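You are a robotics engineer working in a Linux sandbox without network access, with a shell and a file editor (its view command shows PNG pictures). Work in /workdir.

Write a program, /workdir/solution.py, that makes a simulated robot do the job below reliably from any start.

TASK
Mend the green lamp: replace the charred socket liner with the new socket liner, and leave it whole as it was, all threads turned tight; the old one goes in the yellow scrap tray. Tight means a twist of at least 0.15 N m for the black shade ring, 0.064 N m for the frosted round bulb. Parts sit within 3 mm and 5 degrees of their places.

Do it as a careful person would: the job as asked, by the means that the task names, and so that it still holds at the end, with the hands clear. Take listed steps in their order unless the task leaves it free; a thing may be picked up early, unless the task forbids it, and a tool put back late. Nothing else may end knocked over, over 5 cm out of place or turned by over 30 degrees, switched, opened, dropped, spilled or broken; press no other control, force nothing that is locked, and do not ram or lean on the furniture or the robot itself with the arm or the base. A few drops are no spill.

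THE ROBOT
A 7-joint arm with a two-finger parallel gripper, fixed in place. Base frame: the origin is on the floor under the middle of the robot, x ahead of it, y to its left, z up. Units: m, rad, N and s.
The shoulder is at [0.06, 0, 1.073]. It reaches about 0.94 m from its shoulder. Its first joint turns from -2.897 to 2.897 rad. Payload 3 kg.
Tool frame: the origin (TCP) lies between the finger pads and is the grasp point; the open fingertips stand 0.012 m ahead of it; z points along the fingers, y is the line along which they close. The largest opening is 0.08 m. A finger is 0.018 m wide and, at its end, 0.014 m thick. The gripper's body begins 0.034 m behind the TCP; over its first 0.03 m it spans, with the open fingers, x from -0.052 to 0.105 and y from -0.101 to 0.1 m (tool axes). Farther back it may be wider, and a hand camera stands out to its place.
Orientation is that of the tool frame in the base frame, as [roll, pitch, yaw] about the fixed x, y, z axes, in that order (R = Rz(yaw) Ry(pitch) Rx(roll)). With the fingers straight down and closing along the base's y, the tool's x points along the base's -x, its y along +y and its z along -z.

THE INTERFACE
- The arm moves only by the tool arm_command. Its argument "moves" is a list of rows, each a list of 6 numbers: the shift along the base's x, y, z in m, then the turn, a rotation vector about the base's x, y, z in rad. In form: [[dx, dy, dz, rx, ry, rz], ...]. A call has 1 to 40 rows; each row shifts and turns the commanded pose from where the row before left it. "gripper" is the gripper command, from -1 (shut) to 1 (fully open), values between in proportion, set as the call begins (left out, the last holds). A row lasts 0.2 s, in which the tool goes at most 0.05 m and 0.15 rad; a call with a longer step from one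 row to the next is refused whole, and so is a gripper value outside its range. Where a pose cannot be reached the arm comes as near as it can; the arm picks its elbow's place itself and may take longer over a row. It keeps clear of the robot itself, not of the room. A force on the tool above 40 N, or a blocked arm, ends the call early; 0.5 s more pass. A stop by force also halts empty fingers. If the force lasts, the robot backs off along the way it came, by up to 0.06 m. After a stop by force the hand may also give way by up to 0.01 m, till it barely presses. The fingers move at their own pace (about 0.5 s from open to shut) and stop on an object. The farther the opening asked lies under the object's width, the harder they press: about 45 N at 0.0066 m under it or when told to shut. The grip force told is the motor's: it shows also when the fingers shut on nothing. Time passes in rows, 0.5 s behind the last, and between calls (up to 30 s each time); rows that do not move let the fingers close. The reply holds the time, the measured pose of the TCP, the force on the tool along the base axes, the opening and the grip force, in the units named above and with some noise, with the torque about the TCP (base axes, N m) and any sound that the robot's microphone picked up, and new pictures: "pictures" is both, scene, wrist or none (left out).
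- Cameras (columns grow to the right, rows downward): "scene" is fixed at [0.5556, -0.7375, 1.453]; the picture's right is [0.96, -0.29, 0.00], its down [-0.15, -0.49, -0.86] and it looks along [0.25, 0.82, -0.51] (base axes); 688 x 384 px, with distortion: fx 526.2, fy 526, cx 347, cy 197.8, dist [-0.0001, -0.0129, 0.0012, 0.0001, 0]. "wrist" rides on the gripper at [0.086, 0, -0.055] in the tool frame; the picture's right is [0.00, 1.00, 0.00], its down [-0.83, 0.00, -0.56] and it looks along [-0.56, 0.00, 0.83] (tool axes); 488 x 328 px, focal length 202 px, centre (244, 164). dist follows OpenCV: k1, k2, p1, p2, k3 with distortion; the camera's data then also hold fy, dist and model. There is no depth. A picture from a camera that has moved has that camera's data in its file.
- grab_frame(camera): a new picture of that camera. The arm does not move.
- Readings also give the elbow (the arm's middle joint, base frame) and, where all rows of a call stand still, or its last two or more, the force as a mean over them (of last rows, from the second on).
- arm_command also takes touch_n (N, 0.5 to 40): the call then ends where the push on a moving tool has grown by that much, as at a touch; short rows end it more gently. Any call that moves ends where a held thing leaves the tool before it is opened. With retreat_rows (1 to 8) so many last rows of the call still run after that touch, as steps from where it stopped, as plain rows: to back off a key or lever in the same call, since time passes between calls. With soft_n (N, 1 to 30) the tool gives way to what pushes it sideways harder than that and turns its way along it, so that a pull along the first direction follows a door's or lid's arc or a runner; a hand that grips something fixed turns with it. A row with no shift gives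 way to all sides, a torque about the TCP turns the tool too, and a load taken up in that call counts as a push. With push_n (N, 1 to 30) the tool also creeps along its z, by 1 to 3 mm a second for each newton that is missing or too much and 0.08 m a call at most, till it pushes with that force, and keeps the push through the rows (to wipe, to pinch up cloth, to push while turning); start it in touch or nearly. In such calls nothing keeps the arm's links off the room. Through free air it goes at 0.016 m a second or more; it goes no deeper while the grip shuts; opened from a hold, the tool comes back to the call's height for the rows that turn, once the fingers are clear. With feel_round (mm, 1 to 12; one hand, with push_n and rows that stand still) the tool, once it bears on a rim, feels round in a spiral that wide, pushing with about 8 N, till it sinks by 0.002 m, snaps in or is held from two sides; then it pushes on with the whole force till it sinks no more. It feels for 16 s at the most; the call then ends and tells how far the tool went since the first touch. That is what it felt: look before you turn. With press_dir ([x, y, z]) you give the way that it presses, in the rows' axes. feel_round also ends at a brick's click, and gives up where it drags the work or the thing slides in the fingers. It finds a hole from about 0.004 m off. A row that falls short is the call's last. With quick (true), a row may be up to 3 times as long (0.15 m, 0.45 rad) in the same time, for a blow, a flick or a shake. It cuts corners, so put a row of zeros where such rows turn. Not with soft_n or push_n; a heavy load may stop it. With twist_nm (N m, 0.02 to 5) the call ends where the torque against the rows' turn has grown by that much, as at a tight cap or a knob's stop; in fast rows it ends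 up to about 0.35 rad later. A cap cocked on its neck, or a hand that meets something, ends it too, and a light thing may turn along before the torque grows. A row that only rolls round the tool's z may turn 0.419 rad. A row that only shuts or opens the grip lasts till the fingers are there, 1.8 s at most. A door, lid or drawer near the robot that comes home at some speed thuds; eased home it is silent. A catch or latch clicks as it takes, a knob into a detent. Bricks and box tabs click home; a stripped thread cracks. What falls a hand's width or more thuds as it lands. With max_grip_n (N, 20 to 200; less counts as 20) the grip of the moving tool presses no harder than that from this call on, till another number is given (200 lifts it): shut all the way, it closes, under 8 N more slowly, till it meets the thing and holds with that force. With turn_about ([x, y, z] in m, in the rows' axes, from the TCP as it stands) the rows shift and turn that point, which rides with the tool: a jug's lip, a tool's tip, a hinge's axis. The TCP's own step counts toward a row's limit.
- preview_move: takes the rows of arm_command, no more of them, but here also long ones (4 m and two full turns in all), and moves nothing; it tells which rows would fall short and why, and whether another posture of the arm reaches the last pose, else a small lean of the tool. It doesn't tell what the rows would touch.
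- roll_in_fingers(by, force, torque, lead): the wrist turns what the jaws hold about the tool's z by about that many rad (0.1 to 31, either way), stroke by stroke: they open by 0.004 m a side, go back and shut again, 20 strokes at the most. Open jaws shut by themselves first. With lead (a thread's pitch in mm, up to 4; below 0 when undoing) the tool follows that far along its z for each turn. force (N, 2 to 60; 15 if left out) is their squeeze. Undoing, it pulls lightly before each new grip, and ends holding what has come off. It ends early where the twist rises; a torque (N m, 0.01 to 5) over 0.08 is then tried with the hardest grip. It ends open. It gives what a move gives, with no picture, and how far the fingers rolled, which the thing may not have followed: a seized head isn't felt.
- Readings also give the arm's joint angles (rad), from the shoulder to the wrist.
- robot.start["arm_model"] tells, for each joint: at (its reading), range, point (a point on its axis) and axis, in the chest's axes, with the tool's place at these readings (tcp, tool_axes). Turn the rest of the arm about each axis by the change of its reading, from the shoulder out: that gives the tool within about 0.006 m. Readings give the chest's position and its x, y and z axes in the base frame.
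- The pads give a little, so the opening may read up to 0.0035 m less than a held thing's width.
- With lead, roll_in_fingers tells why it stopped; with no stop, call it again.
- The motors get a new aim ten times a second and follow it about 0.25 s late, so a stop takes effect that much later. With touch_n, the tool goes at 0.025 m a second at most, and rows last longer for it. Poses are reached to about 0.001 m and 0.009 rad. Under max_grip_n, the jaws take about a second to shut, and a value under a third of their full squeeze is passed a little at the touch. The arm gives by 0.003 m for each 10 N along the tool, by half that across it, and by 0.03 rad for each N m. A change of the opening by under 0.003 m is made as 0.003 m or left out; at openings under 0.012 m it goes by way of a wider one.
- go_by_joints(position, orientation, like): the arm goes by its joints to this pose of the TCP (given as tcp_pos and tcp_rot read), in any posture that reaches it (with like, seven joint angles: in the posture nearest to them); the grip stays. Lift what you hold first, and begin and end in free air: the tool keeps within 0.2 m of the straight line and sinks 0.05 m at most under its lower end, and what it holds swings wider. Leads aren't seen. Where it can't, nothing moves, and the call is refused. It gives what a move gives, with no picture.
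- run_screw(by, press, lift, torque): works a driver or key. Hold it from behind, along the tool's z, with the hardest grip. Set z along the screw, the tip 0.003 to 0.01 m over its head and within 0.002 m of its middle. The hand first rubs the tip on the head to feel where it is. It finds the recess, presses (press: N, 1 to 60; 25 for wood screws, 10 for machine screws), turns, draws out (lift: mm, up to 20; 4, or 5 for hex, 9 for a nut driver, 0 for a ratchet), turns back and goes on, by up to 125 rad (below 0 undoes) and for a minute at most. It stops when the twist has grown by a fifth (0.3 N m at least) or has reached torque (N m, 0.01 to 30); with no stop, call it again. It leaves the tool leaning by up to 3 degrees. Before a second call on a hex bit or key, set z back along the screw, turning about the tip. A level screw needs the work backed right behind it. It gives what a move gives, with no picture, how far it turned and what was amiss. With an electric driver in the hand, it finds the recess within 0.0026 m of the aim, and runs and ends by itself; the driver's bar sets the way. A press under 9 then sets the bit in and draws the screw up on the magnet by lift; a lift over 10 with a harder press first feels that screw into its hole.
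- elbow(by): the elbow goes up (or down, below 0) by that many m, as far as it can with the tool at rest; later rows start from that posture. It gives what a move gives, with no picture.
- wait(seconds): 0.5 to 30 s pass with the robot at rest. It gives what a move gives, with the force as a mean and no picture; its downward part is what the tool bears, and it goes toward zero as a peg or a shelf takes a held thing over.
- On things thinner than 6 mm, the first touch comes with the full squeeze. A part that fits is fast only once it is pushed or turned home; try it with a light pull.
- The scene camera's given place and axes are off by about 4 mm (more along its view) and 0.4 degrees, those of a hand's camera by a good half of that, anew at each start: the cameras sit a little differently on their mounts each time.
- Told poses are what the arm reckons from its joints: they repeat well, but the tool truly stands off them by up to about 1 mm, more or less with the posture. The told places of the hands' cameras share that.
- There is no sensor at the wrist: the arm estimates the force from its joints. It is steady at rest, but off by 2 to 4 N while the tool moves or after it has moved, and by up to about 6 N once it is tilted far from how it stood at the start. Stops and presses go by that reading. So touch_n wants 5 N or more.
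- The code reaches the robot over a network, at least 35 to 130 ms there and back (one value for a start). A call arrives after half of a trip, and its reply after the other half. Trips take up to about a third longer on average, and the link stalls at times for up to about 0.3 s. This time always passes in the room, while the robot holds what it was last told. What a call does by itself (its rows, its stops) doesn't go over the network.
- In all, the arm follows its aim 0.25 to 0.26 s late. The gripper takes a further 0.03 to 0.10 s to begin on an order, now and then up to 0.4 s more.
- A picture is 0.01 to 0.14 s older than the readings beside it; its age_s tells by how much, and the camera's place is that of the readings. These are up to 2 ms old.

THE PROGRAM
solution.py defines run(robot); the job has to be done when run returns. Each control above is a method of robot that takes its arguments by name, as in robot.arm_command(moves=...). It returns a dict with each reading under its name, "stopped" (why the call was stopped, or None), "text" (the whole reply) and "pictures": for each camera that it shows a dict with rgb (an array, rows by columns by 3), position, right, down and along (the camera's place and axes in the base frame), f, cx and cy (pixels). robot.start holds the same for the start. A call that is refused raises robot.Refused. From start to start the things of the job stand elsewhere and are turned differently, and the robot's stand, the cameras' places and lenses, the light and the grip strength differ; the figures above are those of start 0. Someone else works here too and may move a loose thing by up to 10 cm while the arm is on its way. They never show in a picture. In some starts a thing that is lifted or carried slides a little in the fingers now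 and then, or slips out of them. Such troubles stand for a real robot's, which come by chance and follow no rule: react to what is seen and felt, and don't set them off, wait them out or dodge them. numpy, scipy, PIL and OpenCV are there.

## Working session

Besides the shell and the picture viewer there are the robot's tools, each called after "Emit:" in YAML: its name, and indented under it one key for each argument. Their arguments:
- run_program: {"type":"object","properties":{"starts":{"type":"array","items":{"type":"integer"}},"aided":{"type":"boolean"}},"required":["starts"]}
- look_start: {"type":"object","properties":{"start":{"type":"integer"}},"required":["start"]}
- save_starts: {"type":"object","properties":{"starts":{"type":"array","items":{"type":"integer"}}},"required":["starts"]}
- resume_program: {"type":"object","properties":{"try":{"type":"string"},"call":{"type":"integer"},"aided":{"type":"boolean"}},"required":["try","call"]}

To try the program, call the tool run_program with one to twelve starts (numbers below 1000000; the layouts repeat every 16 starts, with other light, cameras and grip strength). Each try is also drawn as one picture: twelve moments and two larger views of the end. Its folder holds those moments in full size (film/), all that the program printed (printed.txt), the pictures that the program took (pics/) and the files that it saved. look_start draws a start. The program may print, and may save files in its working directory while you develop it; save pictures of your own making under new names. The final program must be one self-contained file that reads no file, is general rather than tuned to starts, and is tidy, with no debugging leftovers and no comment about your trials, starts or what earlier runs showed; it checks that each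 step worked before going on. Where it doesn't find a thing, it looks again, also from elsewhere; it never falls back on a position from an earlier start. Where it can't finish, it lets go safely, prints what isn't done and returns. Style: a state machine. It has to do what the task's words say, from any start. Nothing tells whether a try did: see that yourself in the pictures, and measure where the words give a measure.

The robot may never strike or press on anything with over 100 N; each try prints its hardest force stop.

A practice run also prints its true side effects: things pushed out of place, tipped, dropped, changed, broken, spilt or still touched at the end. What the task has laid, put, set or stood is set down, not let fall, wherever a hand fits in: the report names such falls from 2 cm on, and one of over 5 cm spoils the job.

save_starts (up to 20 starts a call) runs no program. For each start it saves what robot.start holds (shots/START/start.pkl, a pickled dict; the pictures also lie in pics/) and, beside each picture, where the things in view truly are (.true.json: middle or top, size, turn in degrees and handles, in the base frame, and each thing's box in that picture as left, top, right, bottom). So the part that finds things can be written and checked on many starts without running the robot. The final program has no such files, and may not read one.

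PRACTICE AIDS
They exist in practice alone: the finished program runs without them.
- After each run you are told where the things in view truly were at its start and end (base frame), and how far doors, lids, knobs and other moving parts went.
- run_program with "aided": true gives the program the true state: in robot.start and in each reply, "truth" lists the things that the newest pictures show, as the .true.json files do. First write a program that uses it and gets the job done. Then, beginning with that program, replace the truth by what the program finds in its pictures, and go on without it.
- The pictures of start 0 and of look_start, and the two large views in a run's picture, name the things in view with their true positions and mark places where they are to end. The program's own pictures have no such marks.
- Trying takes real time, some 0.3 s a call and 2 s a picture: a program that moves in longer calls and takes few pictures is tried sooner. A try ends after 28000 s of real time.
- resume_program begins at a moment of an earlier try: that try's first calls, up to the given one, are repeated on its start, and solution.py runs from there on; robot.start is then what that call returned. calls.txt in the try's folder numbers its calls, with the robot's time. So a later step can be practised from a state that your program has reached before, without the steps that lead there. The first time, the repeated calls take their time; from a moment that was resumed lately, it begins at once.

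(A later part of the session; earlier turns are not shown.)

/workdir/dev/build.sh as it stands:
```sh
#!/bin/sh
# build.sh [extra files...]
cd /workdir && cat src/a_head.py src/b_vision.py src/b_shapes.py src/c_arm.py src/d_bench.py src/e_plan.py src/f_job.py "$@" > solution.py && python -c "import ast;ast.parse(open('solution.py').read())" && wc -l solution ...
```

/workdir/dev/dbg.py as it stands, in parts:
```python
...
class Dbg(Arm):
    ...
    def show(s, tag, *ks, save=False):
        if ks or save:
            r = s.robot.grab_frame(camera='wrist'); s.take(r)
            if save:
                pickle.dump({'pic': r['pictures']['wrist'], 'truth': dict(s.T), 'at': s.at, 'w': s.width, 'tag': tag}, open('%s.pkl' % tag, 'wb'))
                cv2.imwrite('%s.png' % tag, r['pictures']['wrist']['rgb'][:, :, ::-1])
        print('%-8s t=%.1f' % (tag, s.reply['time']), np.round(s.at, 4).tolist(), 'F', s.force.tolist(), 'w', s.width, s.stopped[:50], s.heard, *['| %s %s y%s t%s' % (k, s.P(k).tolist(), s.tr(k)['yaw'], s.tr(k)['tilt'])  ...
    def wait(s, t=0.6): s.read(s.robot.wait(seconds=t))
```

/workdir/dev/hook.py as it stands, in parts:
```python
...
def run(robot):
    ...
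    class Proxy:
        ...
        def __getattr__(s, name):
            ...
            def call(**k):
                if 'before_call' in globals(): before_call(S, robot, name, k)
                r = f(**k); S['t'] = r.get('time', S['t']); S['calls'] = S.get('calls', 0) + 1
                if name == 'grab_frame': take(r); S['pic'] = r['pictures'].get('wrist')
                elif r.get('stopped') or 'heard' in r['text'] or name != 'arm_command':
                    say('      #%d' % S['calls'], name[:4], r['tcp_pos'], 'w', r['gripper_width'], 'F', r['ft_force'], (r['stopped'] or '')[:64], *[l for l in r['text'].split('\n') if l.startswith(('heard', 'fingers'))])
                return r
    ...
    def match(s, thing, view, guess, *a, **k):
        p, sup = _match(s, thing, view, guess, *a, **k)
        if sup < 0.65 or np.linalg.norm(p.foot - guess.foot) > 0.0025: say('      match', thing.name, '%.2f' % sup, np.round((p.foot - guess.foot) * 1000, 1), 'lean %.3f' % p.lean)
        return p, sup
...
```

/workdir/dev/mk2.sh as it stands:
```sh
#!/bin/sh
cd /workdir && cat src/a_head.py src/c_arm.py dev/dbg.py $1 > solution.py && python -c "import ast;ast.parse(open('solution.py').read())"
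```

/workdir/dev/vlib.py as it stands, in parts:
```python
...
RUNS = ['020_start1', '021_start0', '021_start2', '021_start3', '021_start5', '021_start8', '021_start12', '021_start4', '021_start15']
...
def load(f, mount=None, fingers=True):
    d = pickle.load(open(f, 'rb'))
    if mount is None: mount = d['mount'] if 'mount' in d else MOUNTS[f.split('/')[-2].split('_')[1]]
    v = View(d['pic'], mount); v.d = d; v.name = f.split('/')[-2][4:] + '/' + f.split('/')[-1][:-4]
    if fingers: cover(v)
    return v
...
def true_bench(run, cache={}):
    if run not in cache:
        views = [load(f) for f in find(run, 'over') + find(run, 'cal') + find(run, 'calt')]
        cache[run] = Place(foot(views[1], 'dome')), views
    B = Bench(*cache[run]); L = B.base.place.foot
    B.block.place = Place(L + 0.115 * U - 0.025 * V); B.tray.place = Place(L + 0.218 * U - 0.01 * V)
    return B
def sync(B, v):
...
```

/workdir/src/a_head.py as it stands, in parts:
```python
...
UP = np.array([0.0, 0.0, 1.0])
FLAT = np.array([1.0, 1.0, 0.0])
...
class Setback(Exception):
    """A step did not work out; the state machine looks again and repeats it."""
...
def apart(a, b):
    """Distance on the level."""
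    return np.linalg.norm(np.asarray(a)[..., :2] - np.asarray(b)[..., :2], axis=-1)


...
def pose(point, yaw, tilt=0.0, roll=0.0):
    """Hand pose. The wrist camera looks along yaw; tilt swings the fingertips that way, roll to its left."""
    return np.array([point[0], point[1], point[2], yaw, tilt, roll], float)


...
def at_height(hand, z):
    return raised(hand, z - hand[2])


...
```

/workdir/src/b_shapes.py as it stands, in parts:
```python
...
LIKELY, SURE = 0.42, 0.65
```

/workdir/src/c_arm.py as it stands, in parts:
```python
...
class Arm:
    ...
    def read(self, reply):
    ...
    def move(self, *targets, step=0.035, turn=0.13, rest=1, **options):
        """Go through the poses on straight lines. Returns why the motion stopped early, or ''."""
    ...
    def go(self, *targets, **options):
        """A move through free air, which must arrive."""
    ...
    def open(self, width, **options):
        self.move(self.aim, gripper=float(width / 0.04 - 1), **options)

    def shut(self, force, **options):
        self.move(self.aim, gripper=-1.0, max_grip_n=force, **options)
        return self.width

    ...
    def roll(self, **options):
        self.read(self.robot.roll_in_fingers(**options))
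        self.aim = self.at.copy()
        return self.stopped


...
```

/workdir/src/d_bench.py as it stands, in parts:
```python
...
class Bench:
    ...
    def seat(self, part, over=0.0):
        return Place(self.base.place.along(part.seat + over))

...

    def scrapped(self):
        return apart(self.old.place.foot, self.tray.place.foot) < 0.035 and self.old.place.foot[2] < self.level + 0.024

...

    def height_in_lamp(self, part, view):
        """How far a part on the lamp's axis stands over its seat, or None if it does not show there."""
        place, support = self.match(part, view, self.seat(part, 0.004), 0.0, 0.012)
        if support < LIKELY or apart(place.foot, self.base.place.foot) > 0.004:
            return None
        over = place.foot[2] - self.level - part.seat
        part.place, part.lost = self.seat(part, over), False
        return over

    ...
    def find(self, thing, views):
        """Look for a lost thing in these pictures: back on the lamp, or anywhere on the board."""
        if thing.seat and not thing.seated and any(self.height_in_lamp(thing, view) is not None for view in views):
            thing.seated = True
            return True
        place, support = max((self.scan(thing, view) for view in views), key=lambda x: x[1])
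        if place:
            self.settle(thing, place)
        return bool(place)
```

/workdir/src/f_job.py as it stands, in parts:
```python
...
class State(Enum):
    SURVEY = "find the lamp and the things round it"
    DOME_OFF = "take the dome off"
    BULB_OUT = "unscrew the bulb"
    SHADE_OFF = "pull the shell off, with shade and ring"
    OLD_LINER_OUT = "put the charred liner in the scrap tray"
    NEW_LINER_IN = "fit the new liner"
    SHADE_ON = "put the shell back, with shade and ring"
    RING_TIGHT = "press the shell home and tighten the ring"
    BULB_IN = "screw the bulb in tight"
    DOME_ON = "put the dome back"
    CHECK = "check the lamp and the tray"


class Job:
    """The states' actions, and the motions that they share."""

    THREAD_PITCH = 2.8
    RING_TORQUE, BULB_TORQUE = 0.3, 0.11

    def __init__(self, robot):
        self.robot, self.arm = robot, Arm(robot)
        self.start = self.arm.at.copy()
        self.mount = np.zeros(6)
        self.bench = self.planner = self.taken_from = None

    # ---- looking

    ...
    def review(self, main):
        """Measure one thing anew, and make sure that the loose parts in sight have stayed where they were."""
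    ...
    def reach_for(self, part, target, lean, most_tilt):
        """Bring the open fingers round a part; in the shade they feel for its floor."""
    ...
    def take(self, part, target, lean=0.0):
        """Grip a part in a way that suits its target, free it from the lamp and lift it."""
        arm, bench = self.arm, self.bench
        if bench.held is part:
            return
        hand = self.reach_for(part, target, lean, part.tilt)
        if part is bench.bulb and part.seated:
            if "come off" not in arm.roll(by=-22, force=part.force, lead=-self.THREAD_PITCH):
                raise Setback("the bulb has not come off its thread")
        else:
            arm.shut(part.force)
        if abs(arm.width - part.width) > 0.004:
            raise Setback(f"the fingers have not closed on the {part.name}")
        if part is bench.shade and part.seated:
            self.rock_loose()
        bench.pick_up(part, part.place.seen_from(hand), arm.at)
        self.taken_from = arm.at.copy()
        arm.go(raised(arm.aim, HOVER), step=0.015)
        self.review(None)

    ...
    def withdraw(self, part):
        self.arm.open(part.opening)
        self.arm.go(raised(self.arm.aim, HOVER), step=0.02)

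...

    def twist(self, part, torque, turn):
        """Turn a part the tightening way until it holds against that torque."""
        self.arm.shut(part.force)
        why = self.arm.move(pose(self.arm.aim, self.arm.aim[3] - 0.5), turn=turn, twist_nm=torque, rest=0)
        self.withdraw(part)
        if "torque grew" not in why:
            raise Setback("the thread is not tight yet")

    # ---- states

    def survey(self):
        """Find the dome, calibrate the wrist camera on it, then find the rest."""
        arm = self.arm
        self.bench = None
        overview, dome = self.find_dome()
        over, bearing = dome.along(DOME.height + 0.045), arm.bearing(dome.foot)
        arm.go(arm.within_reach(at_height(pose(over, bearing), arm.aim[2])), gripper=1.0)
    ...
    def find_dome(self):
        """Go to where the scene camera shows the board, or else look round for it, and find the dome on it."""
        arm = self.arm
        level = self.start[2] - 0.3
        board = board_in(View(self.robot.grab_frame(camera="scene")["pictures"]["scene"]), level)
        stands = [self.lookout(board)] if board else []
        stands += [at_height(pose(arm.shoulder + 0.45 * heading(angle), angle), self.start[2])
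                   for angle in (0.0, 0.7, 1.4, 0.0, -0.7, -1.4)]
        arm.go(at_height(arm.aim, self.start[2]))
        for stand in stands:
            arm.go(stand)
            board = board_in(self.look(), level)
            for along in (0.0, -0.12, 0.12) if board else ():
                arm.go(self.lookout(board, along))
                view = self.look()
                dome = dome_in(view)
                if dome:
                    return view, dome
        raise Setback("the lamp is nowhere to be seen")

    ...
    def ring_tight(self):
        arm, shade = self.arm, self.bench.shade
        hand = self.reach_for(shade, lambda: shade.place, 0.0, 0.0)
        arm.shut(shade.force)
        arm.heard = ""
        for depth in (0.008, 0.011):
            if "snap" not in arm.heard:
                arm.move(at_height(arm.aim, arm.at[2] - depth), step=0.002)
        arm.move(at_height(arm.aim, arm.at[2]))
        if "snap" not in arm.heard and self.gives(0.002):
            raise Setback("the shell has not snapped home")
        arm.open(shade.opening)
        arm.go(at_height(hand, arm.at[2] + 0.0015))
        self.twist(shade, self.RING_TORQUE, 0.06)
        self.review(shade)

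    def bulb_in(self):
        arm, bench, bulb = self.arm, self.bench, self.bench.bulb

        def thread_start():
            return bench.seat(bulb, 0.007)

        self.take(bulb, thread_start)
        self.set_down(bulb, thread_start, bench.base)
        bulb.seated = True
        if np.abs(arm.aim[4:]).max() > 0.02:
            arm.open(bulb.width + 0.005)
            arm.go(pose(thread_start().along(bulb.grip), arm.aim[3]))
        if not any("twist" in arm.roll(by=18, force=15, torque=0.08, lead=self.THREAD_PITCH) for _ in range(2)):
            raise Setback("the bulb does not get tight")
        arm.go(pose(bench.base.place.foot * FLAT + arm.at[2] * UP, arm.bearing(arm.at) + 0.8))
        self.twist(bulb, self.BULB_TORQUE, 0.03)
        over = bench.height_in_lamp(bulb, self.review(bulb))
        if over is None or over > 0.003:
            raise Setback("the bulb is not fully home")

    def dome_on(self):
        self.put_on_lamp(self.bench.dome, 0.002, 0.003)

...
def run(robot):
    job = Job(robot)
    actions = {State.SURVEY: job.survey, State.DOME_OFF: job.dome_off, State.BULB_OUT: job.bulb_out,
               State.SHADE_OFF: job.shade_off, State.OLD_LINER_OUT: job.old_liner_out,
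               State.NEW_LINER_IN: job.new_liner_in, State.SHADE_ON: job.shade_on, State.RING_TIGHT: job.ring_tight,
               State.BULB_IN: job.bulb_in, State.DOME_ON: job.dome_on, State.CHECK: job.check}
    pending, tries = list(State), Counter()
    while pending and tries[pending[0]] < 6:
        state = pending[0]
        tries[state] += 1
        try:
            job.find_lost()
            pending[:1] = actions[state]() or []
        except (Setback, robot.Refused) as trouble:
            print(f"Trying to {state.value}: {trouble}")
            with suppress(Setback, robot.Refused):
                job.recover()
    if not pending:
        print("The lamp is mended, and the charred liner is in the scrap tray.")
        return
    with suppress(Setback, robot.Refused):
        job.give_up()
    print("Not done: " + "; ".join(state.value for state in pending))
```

View /workdir/runs/027_start16/film.png

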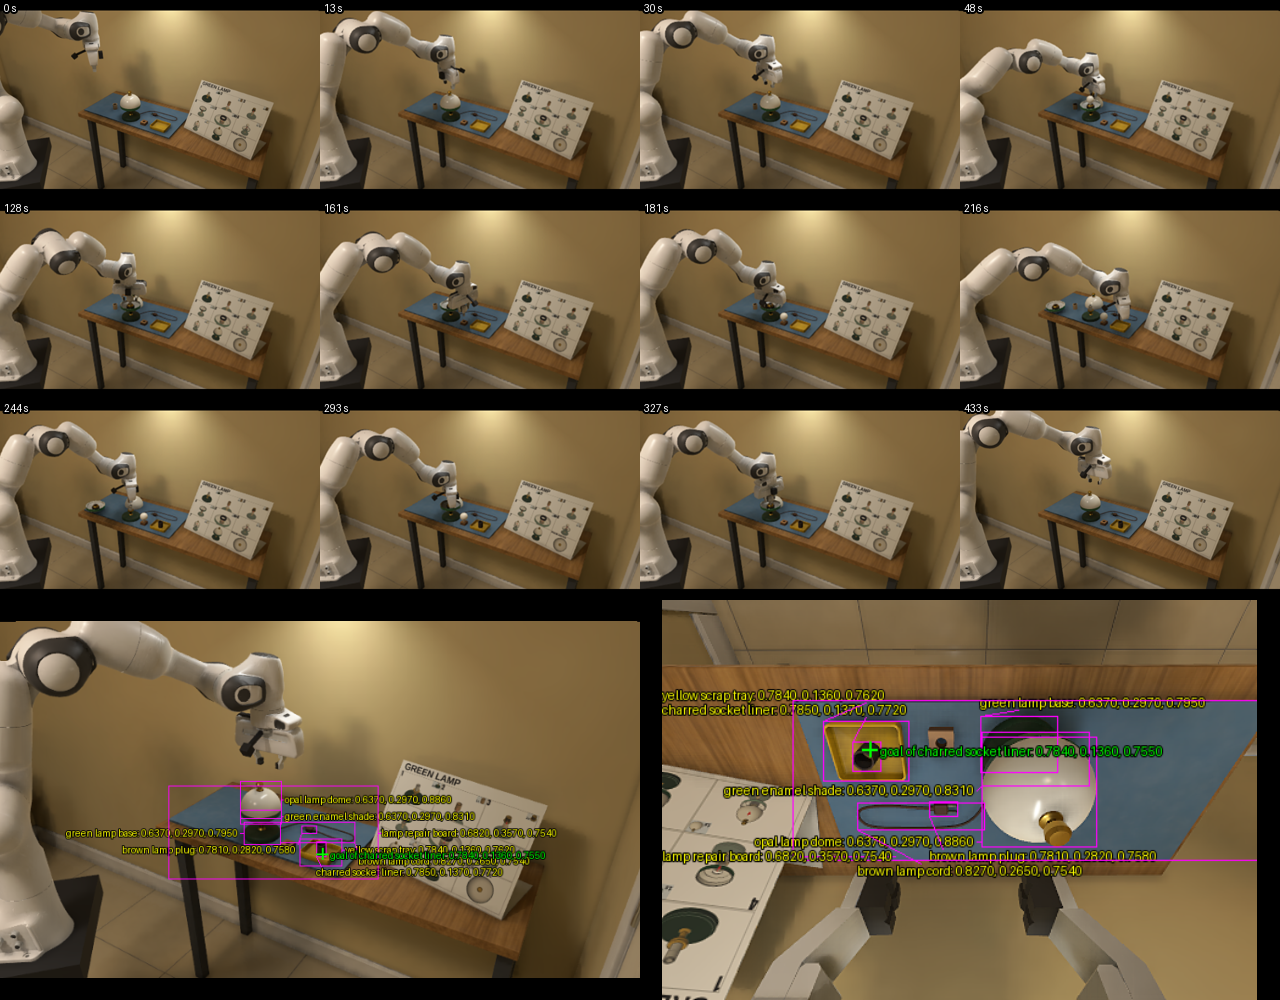

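```bash
cd /workdir && ls pics | head; ls runs/027_start16/film | head -20; python - <<'E'
import cv2, pickle, glob
ims=[]
for s in (1003,1008):
    im=cv2.imread(glob.glob('shots/%d/pics/*scene.png'%s)[0]); ims.append(cv2.resize(im,None,fx=1.8,fy=1.8,interpolation=cv2.INTER_CUBIC))
import numpy as np
cv2.imwrite('dev/v.png',np.vstack(ims))
E
```

```text
00_0s.png
01_13s.png
02_30s.png
03_48s.png
04_128s.png
05_161s.png
06_181s.png
07_216s.png
08_244s.png
09_293s.png
10_327s.png
11_433s.png
```

View /workdir/dev/v.png

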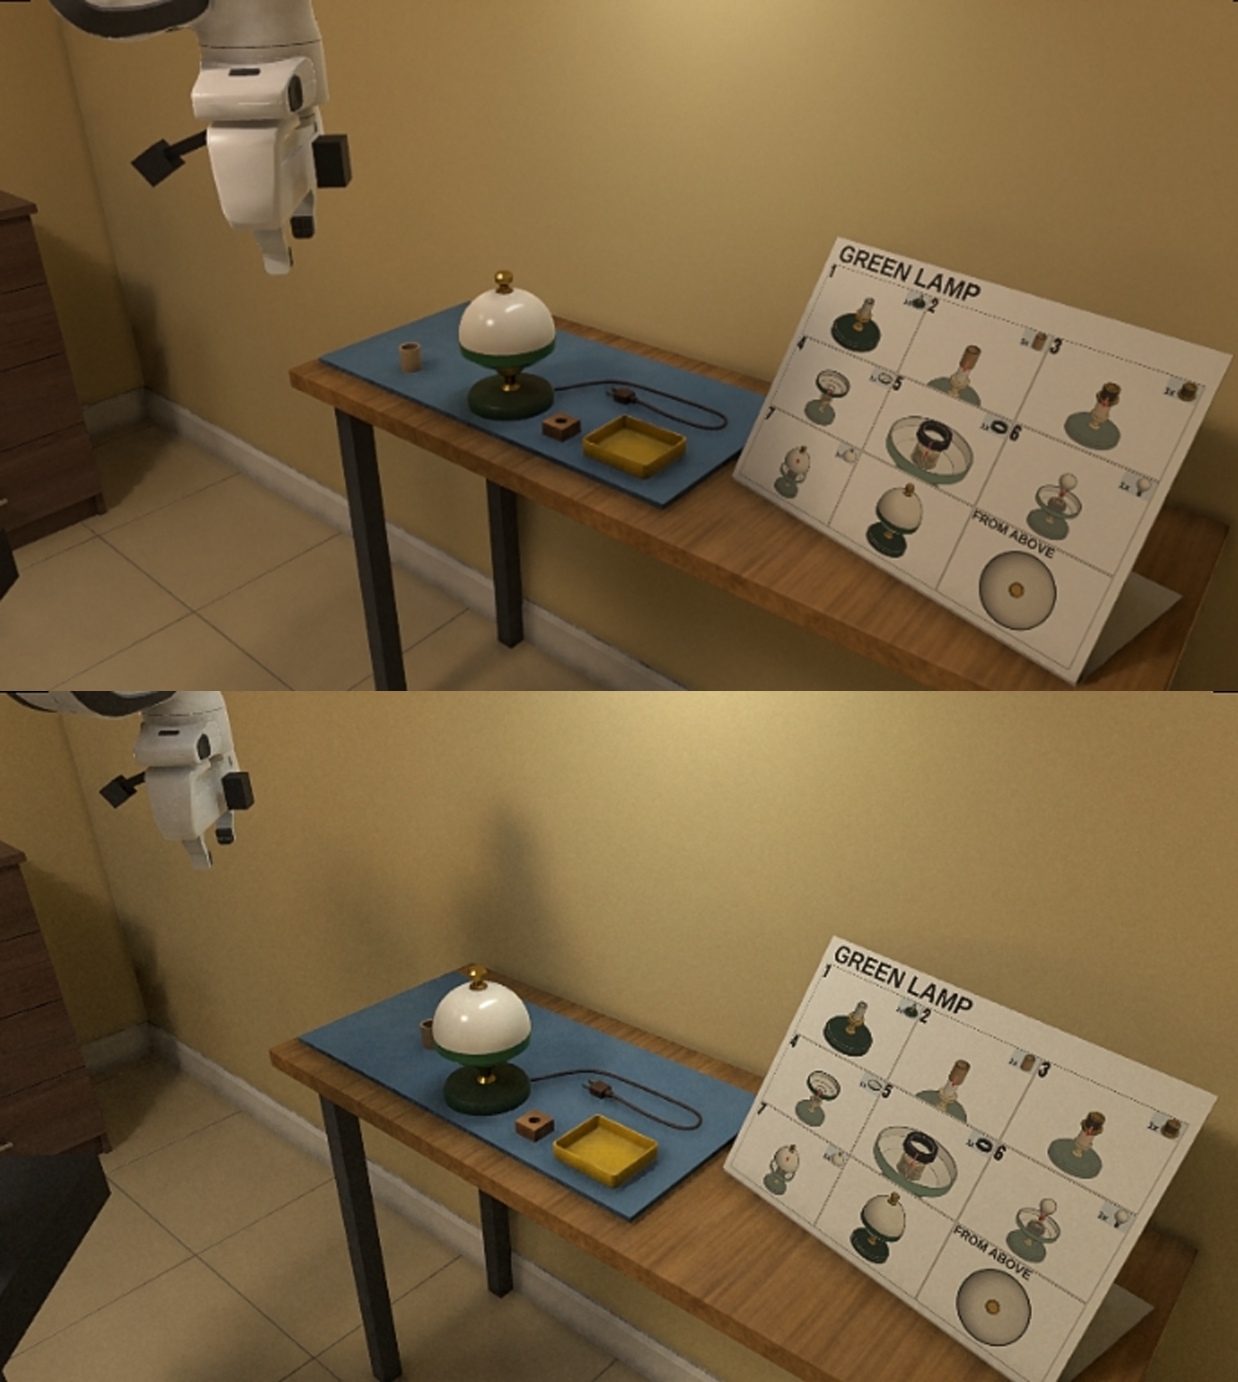

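```bash
cd /workdir && python - <<'E'
import re
def sub(path, old, new, count=1):
    s = open(path).read(); assert s.count(old) >= 1, (path, old); open(path, 'w').write(s.replace(old, new, count))
J = 'src/f_job.py'; B = 'src/d_bench.py'
sub(J, '''    BULB_IN = "screw the bulb in tight"
''', '''    BULB_IN = "screw the bulb in"
    BULB_TIGHT = "tighten the bulb"
''')
sub(J, '''    RING_TORQUE, BULB_TORQUE = 0.3, 0.11
''', '''    END_TORQUE = 0.33
''')
sub(J, '''            if "come off" not in arm.roll(by=-22, force=part.force, lead=-self.THREAD_PITCH):
''', '''            if not any("come off" in arm.roll(by=-28, force=part.force, lead=-self.THREAD_PITCH) for _ in range(2)):
''')
s = open(J).read()
a = s.index('    def twist(self'); b = s.index('    # ---- states')
s = s[:a] + '''    def tighten(self, part, force):
        """Turn a part to the end of its thread. The arm's torque estimate wavers by more than the task's torques,
        so a stop counts only if one more small step, read at rest, meets a torque well above that wavering."""
        arm = self.arm
        arm.shut(force)
        if abs(arm.width - part.width) > 0.004:
            raise Setback(f"the fingers have not closed on the {part.name}")
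        end, tight = arm.aim[3] - 0.7, False
        while not tight and arm.aim[3] > end + 0.001:
            arm.move(pose(arm.aim, end), turn=0.008, twist_nm=0.3, rest=0)
            arm.move(pose(arm.aim, arm.at[3] - 0.02), rest=3)
            tight = arm.reply["moment"][2] > self.END_TORQUE
        arm.move(pose(arm.aim, arm.at[3]))
        self.withdraw(part)
        if not tight:
            raise Setback("the thread is not tight yet")

''' + s[b:]
s = s.replace('''for depth in (0.008, 0.011):''', '''for depth in (0.007, 0.008, 0.0095):''')
s = s.replace('''        self.twist(shade, self.RING_TORQUE, 0.06)
''', '''        self.tighten(shade, shade.force)
''')
a = s.index('''        arm.go(pose(bench.base.place.foot * FLAT + arm.at[2] * UP'''); b = s.index('    def dome_on')
s = s[:a] + '''        self.withdraw(bulb)

    def bulb_tight(self):
        bench, bulb = self.bench, self.bench.bulb
        self.reach_for(bulb, lambda: bulb.place, 0.0, 0.0)
        self.tighten(bulb, 32)
        over = bench.height_in_lamp(bulb, self.review(bulb))
        if over is None or over > 0.003:
            print("The bulb is not fully home; it has to come out again.")
            return [State.BULB_IN, State.BULB_TIGHT]

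''' + s[b:]
s = s.replace('''State.BULB_IN: job.bulb_in, State.DOME_ON''', '''State.BULB_IN: job.bulb_in, State.BULB_TIGHT: job.bulb_tight,
               State.DOME_ON''')
s = s.replace("level = self.start[2] - 0.3", "level = arm.shoulder[2] - 0.3")
open(J, 'w').write(s)

sub(B, '''        if thing.seat and not thing.seated and any(self.height_in_lamp(thing, view) is not None for view in views):
            thing.seated = True
            return True
''', '''        if self.next_on_lamp(thing) and any(self.height_in_lamp(thing, view, SURE) is not None for view in views):
            thing.seated = True
            return True
''')
sub(B, '''    def scrapped(self):''', '''    def next_on_lamp(self, thing):
        """Whether the lamp is built up just to where this thing goes."""
        layers = ((), (self.old, self.new), (self.shade,), (self.bulb,), (self.dome,), ())
        return thing in layers[sum(part.seated for part in self.things)]

    def scrapped(self):''')
sub(B, "def height_in_lamp(self, part, view):", "def height_in_lamp(self, part, view, least=LIKELY):")
sub(B, "if support < LIKELY or apart(place.foot, self.base.place.foot) > 0.004:", "if support < least or apart(place.foot, self.base.place.foot) > 0.004:")
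# hook: log moments
H = 'dev/hook.py'
sub(H, "'F', r['ft_force'], (r['stopped']", "'F', r['ft_force'], 'Mz', r['moment'][2], (r['stopped']")
sub(H, "elif r.get('stopped') or 'heard' in r['text'] or name != 'arm_command':", "elif r.get('stopped') or 'heard' in r['text'] or name != 'arm_command' or (len(k['moves']) == 4 and not any(k['moves'][1])):")
sub(H, "name[:4], r['tcp_pos'],", "name[:4], r['tcp_pos'], r['tcp_rot'][2],")
E
cat > dev/v15.py <<'E'
from vlib import *
# does a bare core pass for a liner, and do real liners on the core pass?
for run in RUNS + ['027_start16']:
    fs = sorted(glob.glob('/workdir/runs/%s/*.pkl' % run))
    B = true_bench(run) if run in RUNS else B
    out = []
    for f in fs:
        v = load(f)
        if 'truth' not in v.d or not any('base' in n for n in v.d['truth']): continue
        try: sync(B, v)
        except Exception: continue
        if B.shade.seated or B.dome.seated or B.bulb.seated: continue
        for t in B.things: t.lost = t.place is None
        on = B.old.seated or B.new.seated
        part = B.old if B.old.seated else B.new
        if not on: B.new.lost = True
        p, s = B.match(part, v, B.seat(part, 0.004), 0.0, 0.012)
        out.append('%s%.2f' % ('+' if on else '-', s))
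    print(run, *out)
E
python dev/v15.py; dev/build.sh dev/hook.py
```

```text
020_start1 +0.00 +0.00 +0.00 +0.67 +0.40 -0.32 -0.00 -0.52 -0.19 -0.00 -0.00 -0.00 -0.00 -0.00 -0.00 -0.21 +0.88 +0.00 +0.00 +0.00 +0.00
021_start0 +0.00 +0.00 +0.00 +0.63 +0.39 -0.33 -0.00 -0.00 -0.57 -0.21 -0.00 -0.00 -0.00 -0.00 -0.00 -0.00 -0.21 +0.70 +0.00 +0.00 +0.00 +0.00 +0.00 +0.00 +0.00
021_start2 +0.00 +0.00 +0.00 +0.74 +0.22 -0.44 -0.50 -0.00 -0.51 -0.55 -0.22 -0.24 -0.00 -0.00 -0.00 -0.28 -0.36 +0.83 +0.00 +0.00 +0.00 +0.00
021_start3 -0.00 -0.00
021_start5 +0.00 +0.00 +0.00 +0.68 +0.55 -0.41 -0.57 -0.00 -0.70 -0.17 -0.34 -0.29 -0.00 -0.00 -0.00 -0.23 -0.25 +0.78 +0.00 +0.00 +0.00 +0.00
021_start8
021_start12 +0.00 +0.00 +0.00 +0.54 +0.33 -0.22 -0.38 -0.00 -0.62 -0.14 -0.00 -0.00 -0.00 -0.00 -0.00 -0.00 -0.22 +0.44 +0.00 +0.00 +0.00 +0.00
021_start4
021_start15
027_start16 +0.00 +0.00 +0.00 +0.66 -0.30 -0.00 -0.00 -0.26 -0.74 -0.20 +0.86 +0.00 +0.00 +0.00
1261 solution.py
```

Emit:
run_program:
  starts: [28,19,24,20]
  aided: true

```text
start 28: the program ran to its end; ended at 515 s after 247 calls; force stops 0; side effects: none; picture: runs/030_start28/film.png
truly, at the start (base frame, m): new socket liner middle [0.559, 0.532, 0.768], turned -70.0 degrees; green enamel shade middle [0.742, 0.403, 0.831], turned -45.0 degrees; opal lamp dome middle [0.742, 0.403, 0.886], turned -45.0 degrees; yellow scrap tray top [0.89, 0.242, 0.755], turned 45.0 degrees
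truly, at the end (base frame, m): green enamel shade middle [0.743, 0.403, 0.832], turned 145.0 degrees; opal lamp dome middle [0.682, 0.54, 0.798], turned -45.0 degrees; brass socket shell middle [0.743, 0.403, 0.826], turned 145.0 degrees; black shade ring middle [0.743, 0.403, 0.828], turned 145.0 degrees; frosted round bulb middle [0.805, 0.305, 0.789], turned 135.0 degrees; charred socket liner middle [0.89, 0.241, 0.772], turned -45.0 degrees; yellow scrap tray top [0.89, 0.242, 0.755], turned 45.0 degrees; green lamp base middle [0.743, 0.403, 0.795], turned -45.0 degrees; lamp repair board middle [0.788, 0.463, 0.754], turned -45.0 degrees; brown lamp plug middle [0.887, 0.388, 0.758], turned 45.0 degrees; yellow scrap tray middle [0.89, 0.242, 0.762], turned -45.0 degrees; brown lamp cord middle [0.933, 0.371, 0.754]
t=323 Trying to press the shell home and tighten the ring: the thread is not tight yet
t=371 Trying to press the shell home and tighten the ring: the thread is not tight yet
t=418 Trying to press the shell home and tighten the ring: the thread is not tight yet
t=439 Trying to press the shell home and tighten the ring: the shell has not snapped home
t=459 Trying to press the shell home and tighten the ring: the shell has not snapped home
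t=508 Trying to press the shell home and tighten the ring: the thread is not tight yet
Not done: press the shell home and tighten the ring; screw the bulb in; tighten the bulb; put the dome back; check the lamp and the tray
t=515 calls 247 pics 37

start 19: the program ran to its end; ended at 587 s after 270 calls; force stops 0; side effects: none; picture: runs/030_start19/film.png
truly, at the start (base frame, m): new socket liner middle [0.507, 0.429, 0.768], turned -43.0 degrees; green enamel shade middle [0.53, 0.332, 0.831], turned -45.0 degrees; opal lamp dome middle [0.53, 0.332, 0.886], turned -45.0 degrees; yellow scrap tray top [0.677, 0.171, 0.755], turned 45.0 degrees; green lamp base middle [0.53, 0.332, 0.795], turned -45.0 degrees
truly, at the end (base frame, m): green enamel shade middle [0.531, 0.332, 0.831], turned 74.0 degrees; opal lamp dome middle [0.477, 0.546, 0.798], turned -45.0 degrees; brass socket shell middle [0.531, 0.332, 0.825], turned 74.0 degrees; black shade ring middle [0.531, 0.332, 0.827], turned 67.0 degrees; frosted round bulb middle [0.593, 0.233, 0.789], turned 135.0 degrees; charred socket liner middle [0.678, 0.171, 0.772], turned -44.0 degrees; yellow scrap tray top [0.678, 0.171, 0.755], turned 45.0 degrees; green lamp base middle [0.531, 0.332, 0.795], turned -46.0 degrees; lamp repair board middle [0.576, 0.392, 0.754], turned -45.0 degrees; brown lamp plug middle [0.675, 0.318, 0.758], turned 45.0 degrees; brown lamp cord middle [0.721, 0.3, 0.754]; yellow scrap tray middle [0.678, 0.171, 0.762], turned -45.0 degrees
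t=317 Trying to press the shell home and tighten the ring: the thread is not tight yet
t=370 Trying to press the shell home and tighten the ring: the thread is not tight yet
t=419 Trying to press the shell home and tighten the ring: the thread is not tight yet
t=473 Trying to press the shell home and tighten the ring: the thread is not tight yet
t=526 Trying to press the shell home and tighten the ring: the thread is not tight yet
t=581 Trying to press the shell home and tighten the ring: the thread is not tight yet
Not done: press the shell home and tighten the ring; screw the bulb in; tighten the bulb; put the dome back; check the lamp and the tray
t=587 calls 270 pics 38

start 24: the program ran to its end; ended at 563 s after 262 calls; force stops 1, the hardest at 40 N; side effects: none; picture: runs/030_start24/film.png
truly, at the start (base frame, m): new socket liner middle [0.442, 0.358, 0.757], turned -72.0 degrees; green enamel shade middle [0.601, 0.332, 0.831], turned -45.0 degrees; opal lamp dome middle [0.601, 0.332, 0.886], turned -45.0 degrees; yellow scrap tray top [0.748, 0.171, 0.755], turned 45.0 degrees; green lamp base middle [0.601, 0.332, 0.795], turned -45.0 degrees
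truly, at the end (base frame, m): green enamel shade middle [0.603, 0.333, 0.831], turned 156.0 degrees; opal lamp dome middle [0.486, 0.471, 0.798], turned -45.0 degrees; brass socket shell middle [0.603, 0.333, 0.825], turned 156.0 degrees; black shade ring middle [0.603, 0.333, 0.827], turned 149.0 degrees; frosted round bulb middle [0.665, 0.234, 0.789], turned 135.0 degrees; charred socket liner middle [0.748, 0.171, 0.772], turned -36.0 degrees; yellow scrap tray top [0.748, 0.171, 0.755], turned 45.0 degrees; green lamp base middle [0.603, 0.333, 0.795], turned -46.0 degrees; lamp repair board middle [0.647, 0.393, 0.754], turned -45.0 degrees; brown lamp plug middle [0.746, 0.318, 0.758], turned 45.0 degrees; brown lamp cord middle [0.792, 0.301, 0.754]; yellow scrap tray middle [0.748, 0.171, 0.762], turned -45.0 degrees
t=207 Trying to put the charred liner in the scrap tray: a move was stopped: stopped in row 5: the held thing left the tool; the commanded pose is now the measured one
t=218 old_liner_out searched charred liner: [0.602 0.333 0.859] -> [0.601 0.333 0.808] lean 0.00
t=317 Trying to press the shell home and tighten the ring: the shell has not snapped home
t=337 Trying to press the shell home and tighten the ring: the shell has not snapped home
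t=387 Trying to press the shell home and tighten the ring: the thread is not tight yet
t=442 Trying to press the shell home and tighten the ring: the thread is not tight yet
t=500 Trying to press the shell home and tighten the ring: the thread is not tight yet
t=556 Trying to press the shell home and tighten the ring: the thread is not tight yet
Not done: press the shell home and tighten the ring; screw the bulb in; tighten the bulb; put the dome back; check the lamp and the tray
t=563 calls 262 pics 42

start 20: the program ran to its end; ended at 573 s after 259 calls; force stops 0; side effects: none; picture: runs/030_start20/film.png
truly, at the start (base frame, m): new socket liner middle [0.504, 0.606, 0.768], turned -11.0 degrees; green enamel shade middle [0.636, 0.509, 0.831], turned -45.0 degrees; opal lamp dome middle [0.636, 0.509, 0.886], turned -45.0 degrees; yellow scrap tray top [0.783, 0.348, 0.755], turned 45.0 degrees
truly, at the end (base frame, m): new socket liner middle [0.637, 0.51, 0.822], turned -9.0 degrees; green enamel shade middle [0.637, 0.509, 0.831], turned 113.0 degrees; opal lamp dome middle [0.619, 0.659, 0.798], turned -45.0 degrees; brass socket shell middle [0.637, 0.509, 0.825], turned 113.0 degrees; black shade ring middle [0.637, 0.509, 0.827], turned 107.0 degrees; frosted round bulb middle [0.699, 0.411, 0.789], turned 135.0 degrees; charred socket liner middle [0.781, 0.347, 0.772], turned -41.0 degrees; yellow scrap tray top [0.784, 0.348, 0.755], turned 45.0 degrees; green lamp base middle [0.637, 0.509, 0.795], turned -46.0 degrees; lamp repair board middle [0.682, 0.569, 0.754], turned -45.0 degrees; brown lamp plug middle [0.781, 0.495, 0.758], turned 45.0 degrees; brown lamp cord middle [0.827, 0.478, 0.754]; yellow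 scrap tray middle [0.784, 0.348, 0.762], turned -45.0 degrees
t=329 Trying to press the shell home and tighten the ring: the thread is not tight yet
t=379 Trying to press the shell home and tighten the ring: the thread is not tight yet
t=401 Trying to press the shell home and tighten the ring: the shell has not snapped home
t=459 Trying to press the shell home and tighten the ring: the thread is not tight yet
t=511 Trying to press the shell home and tighten the ring: the thread is not tight yet
t=566 Trying to press the shell home and tighten the ring: the thread is not tight yet
Not done: press the shell home and tighten the ring; screw the bulb in; tighten the bulb; put the dome back; check the lamp and the tray
t=573 calls 259 pics 37
```

```bash
cd /workdir && for s in 28 19; do echo == $s; awk '/RING_TIGHT/{c++} c>=1 && c<=2' runs/030_start$s/log.txt | cut -c1-190 | head -64; done
```

```text
== 28
  280 RING_TIGHT #116
  282   look 32 #118 [0.742, 0.403, 0.888, 0.655, -0.004, 0.004] w 0.0605
  282     review shade | err base [0.3, 0.0, -0.6] shade [-0.7, 0.0, -1.6]
  287       #120 arm_ [0.7428, 0.4026, 0.8345] -2.487 w 0.0603 F [-0.1, 2.4, 2.8] Mz 0.03 stopped in row 13: the force on the tool changed by as much as w
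  288       #121 arm_ [0.7429, 0.4027, 0.8345] -2.487 w 0.0603 F [-2.2, 1.8, 1.7] Mz 0.14 stopped in row 2: the force on the tool changed by as much as wa
  320       #135 arm_ [0.7423, 0.4028, 0.8367] 3.069 w 0.0487 F [-1.2, 2.3, -0.2] Mz 0.0 
  323   SETBACK the thread is not tight yet
  325       #139 wait [0.743, 0.4023, 0.892] 3.06 w 0.0596 F [1.2, 1.6, -0.1] Mz 0.03 
  327 RING_TIGHT #141
  329   look 33 #143 [0.742, 0.403, 0.89, 0.001, 0.002, 0.002] w 0.0596
  329     review shade | err base [-0.5, -0.5, -0.6] shade [-0.5, -0.5, -1.6]
  333       #145 arm_ [0.7424, 0.4029, 0.8347] -3.141 w 0.0596 F [-1.4, 1.4, 1.4] Mz 0.21 stopped in row 13: the force on the tool changed by as much as w
  335       #146 arm_ [0.7427, 0.4031, 0.8347] -3.141 w 0.0596 F [-0.8, 2.9, 2.7] Mz -0.02 stopped in row 2: the force on the tool changed by as much as wa
  368       #160 arm_ [0.7424, 0.4029, 0.837] 2.416 w 0.0489 F [-2.6, 2.1, 1.1] Mz -0.04 
  371   SETBACK the thread is not tight yet
  373       #164 wait [0.7423, 0.4025, 0.8919] 2.416 w 0.0601 F [-1.5, 2.2, -0.6] Mz -0.07 
== 19
  273 RING_TIGHT #119
  275   look 33 #121 [0.529, 0.332, 0.89, 0.65, 0.002, 0.001] w 0.0597
  275     review shade | err base [0.1, 0.9, -0.0] shade [0.1, 0.9, -1.0]
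  280       #123 arm_ [0.5295, 0.332, 0.8348] -2.491 w 0.0597 F [-1.3, 2.3, 2.1] Mz 0.02 stopped in row 13: the force on the tool changed by as much as w
  281       #124 arm_ [0.5297, 0.332, 0.8347] -2.491 w 0.0597 F [-2.5, 2.5, 1.6] Mz 0.03 stopped in row 2: the force on the tool changed by as much as wa
  286       #129 arm_ [0.5296, 0.3326, 0.8331] -2.491 w 0.0488 F [-9.9, -0.6, 19.7] Mz 0.15  heard: snap
  314       #137 arm_ [0.5294, 0.3331, 0.8341] 3.067 w 0.0484 F [-0.3, 3.5, -2.0] Mz 0.18 
  317   SETBACK the thread is not tight yet
  319       #141 wait [0.5295, 0.3322, 0.8892] 3.06 w 0.0597 F [-2.1, 2.1, -2.1] Mz 0.06 
  321 RING_TIGHT #143
  323   look 34 #145 [0.531, 0.333, 0.89, -0.004, -0.0, -0.001] w 0.0597
  323     review shade | err base [-0.6, 0.9, -0.0] shade [-0.6, 0.9, -0.0]
  328       #147 arm_ [0.531, 0.3333, 0.8334] 3.138 w 0.0597 F [-1.4, 1.5, 0.0] Mz 0.01 stopped in row 13: the force on the tool changed by as much as w
  329       #148 arm_ [0.5309, 0.3334, 0.8333] 3.138 w 0.0593 F [-2.1, 0.7, -0.1] Mz -0.02 stopped in row 2: the force on the tool changed by as much as wa
  366       #162 arm_ [0.5306, 0.3327, 0.8361] 2.414 w 0.0488 F [-2.0, -0.1, -1.6] Mz -0.09 
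  370   SETBACK the thread is not tight yet
  372       #166 wait [0.5306, 0.3328, 0.8906] 2.405 w 0.0601 F [-2.1, 2.4, -1.7] Mz 0.06 
```

```bash
cd /workdir && for s in 24 20; do echo == $s; awk '/RING_TIGHT/{c++} c>=1 && c<=3' runs/030_start$s/log.txt | cut -c1-170 | head -50; done; python - <<'E'
import pickle,glob
for s in (28,19,24,20):
    for f in sorted(glob.glob('/workdir/runs/030_start%d/*_ring_tight.pkl'%s)):
        d=pickle.load(open(f,'rb')); T=d['truth']
        print(s,f[-18:-4],*['%s y%s z%s t%s |'%(k,t['yaw'],t['foot_top_z'][0],t['tilt']) for k in ('base','shell','ring') for n,t in T.items() if k in n and n in d['now']])
E
```

```text
== 24
  301 RING_TIGHT #132
  302   look 37 #134 [0.602, 0.332, 0.888, 0.651, -0.004, 0.004] w 0.0601
  302     review shade | err base [0.6, 1.2, -1.6] shade [-0.4, 1.2, -2.6]
  308       #137 arm_ [0.6016, 0.3337, 0.8336] -2.491 w 0.0601 F [-0.4, -0.6, 1.6] Mz -0.03 stopped in row 13: the force on the tool changed by as much as w
  309       #138 arm_ [0.6017, 0.3336, 0.8336] -2.491 w 0.0601 F [-1.3, -0.2, 1.8] Mz -0.04 stopped in row 2: the force on the tool changed by as much as wa
  317   SETBACK the shell has not snapped home
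  319       #146 wait [0.6017, 0.3334, 0.8357] -2.491 w 0.0488 F [0.1, -0.9, -2.0] Mz -0.18 
  322 RING_TIGHT #148
  323   look 38 #150 [0.602, 0.334, 0.889, 0.66, 0.002, -0.002] w 0.0605
  323     review shade | err base [0.5, 0.9, -1.6] shade [0.5, 0.9, -2.6]
  328       #152 arm_ [0.6014, 0.3334, 0.8335] -2.482 w 0.0573 F [-0.9, -1.0, -0.3] Mz 0.06 stopped in row 13: the force on the tool changed by as much as w
  329       #153 arm_ [0.6015, 0.3333, 0.8334] -2.482 w 0.0503 F [-0.9, -0.2, -0.7] Mz 0.01 stopped in row 2: the force on the tool changed by as much as wa
  337   SETBACK the shell has not snapped home
  339       #161 wait [0.6014, 0.3332, 0.8357] -2.484 w 0.0484 F [0.2, -0.8, -1.3] Mz -0.09 
  342 RING_TIGHT #163
  343   look 39 #165 [0.601, 0.333, 0.889, 0.66, -0.0, -0.002] w 0.0605
  343     review shade | err base [0.5, 1.3, -1.6] shade [0.5, 1.3, -2.6]
  348       #167 arm_ [0.6013, 0.3339, 0.8334] -2.483 w 0.0581 F [0.5, -1.8, 1.4] Mz 0.05 stopped in row 13: the force on the tool changed by as much as w
  349       #168 arm_ [0.6015, 0.3335, 0.8335] -2.483 w 0.0597 F [0.3, -0.3, 0.8] Mz -0.09 stopped in row 2: the force on the tool changed by as much as wa
  355       #173 arm_ [0.602, 0.3332, 0.8323] -2.485 w 0.0488 F [-4.9, -6.6, 17.0] Mz -0.12  heard: snap
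  384       #181 arm_ [0.602, 0.3327, 0.833] 3.067 w 0.0484 F [1.8, -2.7, -1.1] Mz 0.07 
  387   SETBACK the thread is not tight yet
  389       #185 wait [0.6014, 0.3335, 0.8882] 3.058 w 0.0605 F [-1.7, -0.1, -0.3] Mz -0.16 
== 20
  282 RING_TIGHT #117
  283   look 32 #119 [0.635, 0.509, 0.89, 0.135, -0.004, 0.0] w 0.0599
  283     review shade | err base [-0.2, 0.4, 0.4] shade [-0.2, 0.4, -0.6]
  288       #121 arm_ [0.6357, 0.5091, 0.8351] -3.007 w 0.0599 F [0.6, -0.4, 2.1] Mz 0.17 stopped in row 13: the force on the tool changed by as much as w
  290       #122 arm_ [0.636, 0.5094, 0.835] -3.007 w 0.0596 F [0.2, -0.4, 2.2] Mz 0.06 stopped in row 2: the force on the tool changed by as much as wa
  325       #136 arm_ [0.6358, 0.5088, 0.8374] 2.546 w 0.0487 F [0.4, -0.6, -0.4] Mz -0.09 
  329   SETBACK the thread is not tight yet
  331       #140 wait [0.6355, 0.5092, 0.8917] 2.546 w 0.0596 F [0.1, -1.0, 0.1] Mz -0.03 
  334 RING_TIGHT #142
  335   look 33 #144 [0.635, 0.51, 0.891, -0.526, 0.003, 0.004] w 0.0596
  335     review shade | err base [0.1, 0.2, 0.4] shade [0.1, 0.2, -0.6]
  340       #146 arm_ [0.6362, 0.5096, 0.8346] 2.616 w 0.0594 F [-0.8, -1.5, 0.1] Mz 0.02 stopped in row 13: the force on the tool changed by as much as w
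  342       #147 arm_ [0.6363, 0.5096, 0.8346] 2.616 w 0.0594 F [-0.7, -1.0, 0.7] Mz -0.04 stopped in row 2: the force on the tool changed by as much as wa
  375       #161 arm_ [0.6362, 0.5091, 0.8374] 1.88 w 0.049 F [1.7, -1.4, -0.7] Mz 0.03 
  379   SETBACK the thread is not tight yet
  380       #165 wait [0.6359, 0.5093, 0.8919] 1.871 w 0.0599 F [0.7, 0.0, 0.8] Mz 0.0 
  383 RING_TIGHT #167
  385   look 34 #169 [0.636, 0.509, 0.891, -0.917, 0.002, -0.002] w 0.0599
  385     review shade | err base [0.2, -0.2, 0.4] shade [0.2, -0.2, -0.6]
  390       #171 arm_ [0.6365, 0.5095, 0.8347] 2.351 w 0.0599 F [-1.0, -0.4, 0.8] Mz -0.03 stopped in row 13: the force on the tool changed by as much as w
  392       #172 arm_ [0.6365, 0.5093, 0.8347] 2.351 w 0.0599 F [-0.8, -1.2, 0.8] Mz 0.02 stopped in row 2: the force on the tool changed by as much as wa
  401   SETBACK the shell has not snapped home
  403       #180 wait [0.6362, 0.5091, 0.8368] 2.356 w 0.049 F [0.6, -0.8, -1.6] Mz -0.05 
28 /32_ring_tight base y-45.0 z0.751 t0 | shell y-46.0 z0.806 t0 | ring y-46.0 z0.821 t0 |
28 /33_ring_tight base y-45.0 z0.751 t0 | shell y-88.0 z0.806 t0 | ring y-88.0 z0.821 t0 |
28 /34_ring_tight base y-45.0 z0.751 t0 | shell y-130.0 z0.806 t0 | ring y-130.0 z0.821 t0 |
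28 /35_ring_tight base y-45.0 z0.751 t0 | shell y-173.0 z0.806 t0 | ring y-173.0 z0.821 t0 |
28 /36_ring_tight base y-45.0 z0.751 t0 | shell y-173.0 z0.806 t0 | ring y-173.0 z0.821 t0 |
28 /37_ring_tight base y-45.0 z0.751 t0 | shell y-173.0 z0.806 t0 | ring y-173.0 z0.821 t0 |
19 /33_ring_tight base y-45.0 z0.751 t0 | shell y-45.0 z0.806 t0 | ring y-45.0 z0.821 t0 |
19 /34_ring_tight base y-45.0 z0.751 t0 | shell y-81.0 z0.805 t0 | ring y-86.0 z0.82 t0 |
19 /35_ring_tight base y-45.0 z0.751 t0 | shell y-121.0 z0.805 t0 | ring y-128.0 z0.82 t0 |
19 /36_ring_tight base y-46.0 z0.751 t0 | shell y-162.0 z0.805 t0 | ring y-169.0 z0.82 t0 |
19 /37_ring_tight base y-46.0 z0.751 t0 | shell y156.0 z0.805 t0 | ring y149.0 z0.82 t0 |
19 /38_ring_tight base y-46.0 z0.751 t0 | shell y114.0 z0.805 t0 | ring y107.0 z0.82 t0 |
24 /37_ring_tight base y-45.0 z0.751 t0 | shell y-45.0 z0.806 t0 | ring y-45.0 z0.821 t0 |
24 /38_ring_tight base y-45.0 z0.751 t0 | shell y-45.0 z0.806 t0 | ring y-45.0 z0.821 t0 |
24 /39_ring_tight base y-45.0 z0.751 t0 | shell y-44.0 z0.806 t0 | ring y-44.0 z0.821 t0 |
24 /40_ring_tight base y-45.0 z0.751 t0 | shell y-80.0 z0.805 t0 | ring y-85.0 z0.82 t0 |
24 /41_ring_tight base y-45.0 z0.751 t0 | shell y-121.0 z0.805 t0 | ring y-127.0 z0.82 t0 |
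24 /42_ring_tight base y-46.0 z0.751 t0 | shell y-163.0 z0.805 t0 | ring y-169.0 z0.82 t0 |
20 /32_ring_tight base y-45.0 z0.751 t0 | shell y-44.0 z0.806 t0 | ring y-44.0 z0.821 t0 |
20 /33_ring_tight base y-45.0 z0.751 t0 | shell y-86.0 z0.806 t0 | ring y-86.0 z0.821 t0 |
20 /34_ring_tight base y-45.0 z0.751 t0 | shell y-128.0 z0.806 t0 | ring y-128.0 z0.821 t0 |
20 /35_ring_tight base y-45.0 z0.751 t0 | shell y-128.0 z0.806 t0 | ring y-128.0 z0.821 t0 |
20 /36_ring_tight base y-45.0 z0.751 t0 | shell y-166.0 z0.805 t0 | ring y-170.0 z0.82 t0 |
20 /37_ring_tight base y-45.0 z0.751 t0 | shell y154.0 z0.805 t0 | ring y149.0 z0.82 t0 |
```

```bash
cd /workdir && cat > dev/e22.py <<'E'
def run(robot):
    a = Dbg(robot); a.wait(); a.show('start', 'shell', 'base')
    a.shut(200); a.show('shut %s' % a.reply['gripper_force'])
    z0 = a.at[2]; h = a.aim.copy()
    for k in range(1, 14):
        why = a.move(at_height(h, z0 - 0.001 * k), rest=3); snap = 'snap' in a.heard
        a.show('d%d M%s' % (k, a.reply['moment']), 'shell')
        if why or snap: break
    a.move(at_height(a.aim, a.at[2])); a.show('relax', 'shell')
    a.open(0.06); a.go(at_height(h, a.at[2] + 0.002)); a.show('open', 'shell', 'ring', 'base')
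    for tq in (0.16, 0.19, 0.22, 0.26, 0.32):
        t = a.reply['time']; a.roll(by=0.6, force=25, torque=tq)
        print(a.reply['text'].split('\n')[-3:], a.stopped); a.show('roll %.2f' % tq, 'shell', 'ring', 'base')
E
dev/mk2.sh dev/e22.py; sed -n 118,132p runs/030_start28/calls.txt
```

```text
118 281.9 s grab_frame
119 283.3 s arm_command
120 286.6 s arm_command
121 287.8 s arm_command
122 288.8 s arm_command
123 289.9 s arm_command
124 291.5 s arm_command
125 292.4 s arm_command
126 293.4 s arm_command
127 294.4 s arm_command
128 295.3 s arm_command
129 296.5 s arm_command
130 297.4 s arm_command
131 298.6 s arm_command
132 307.2 s arm_command
```

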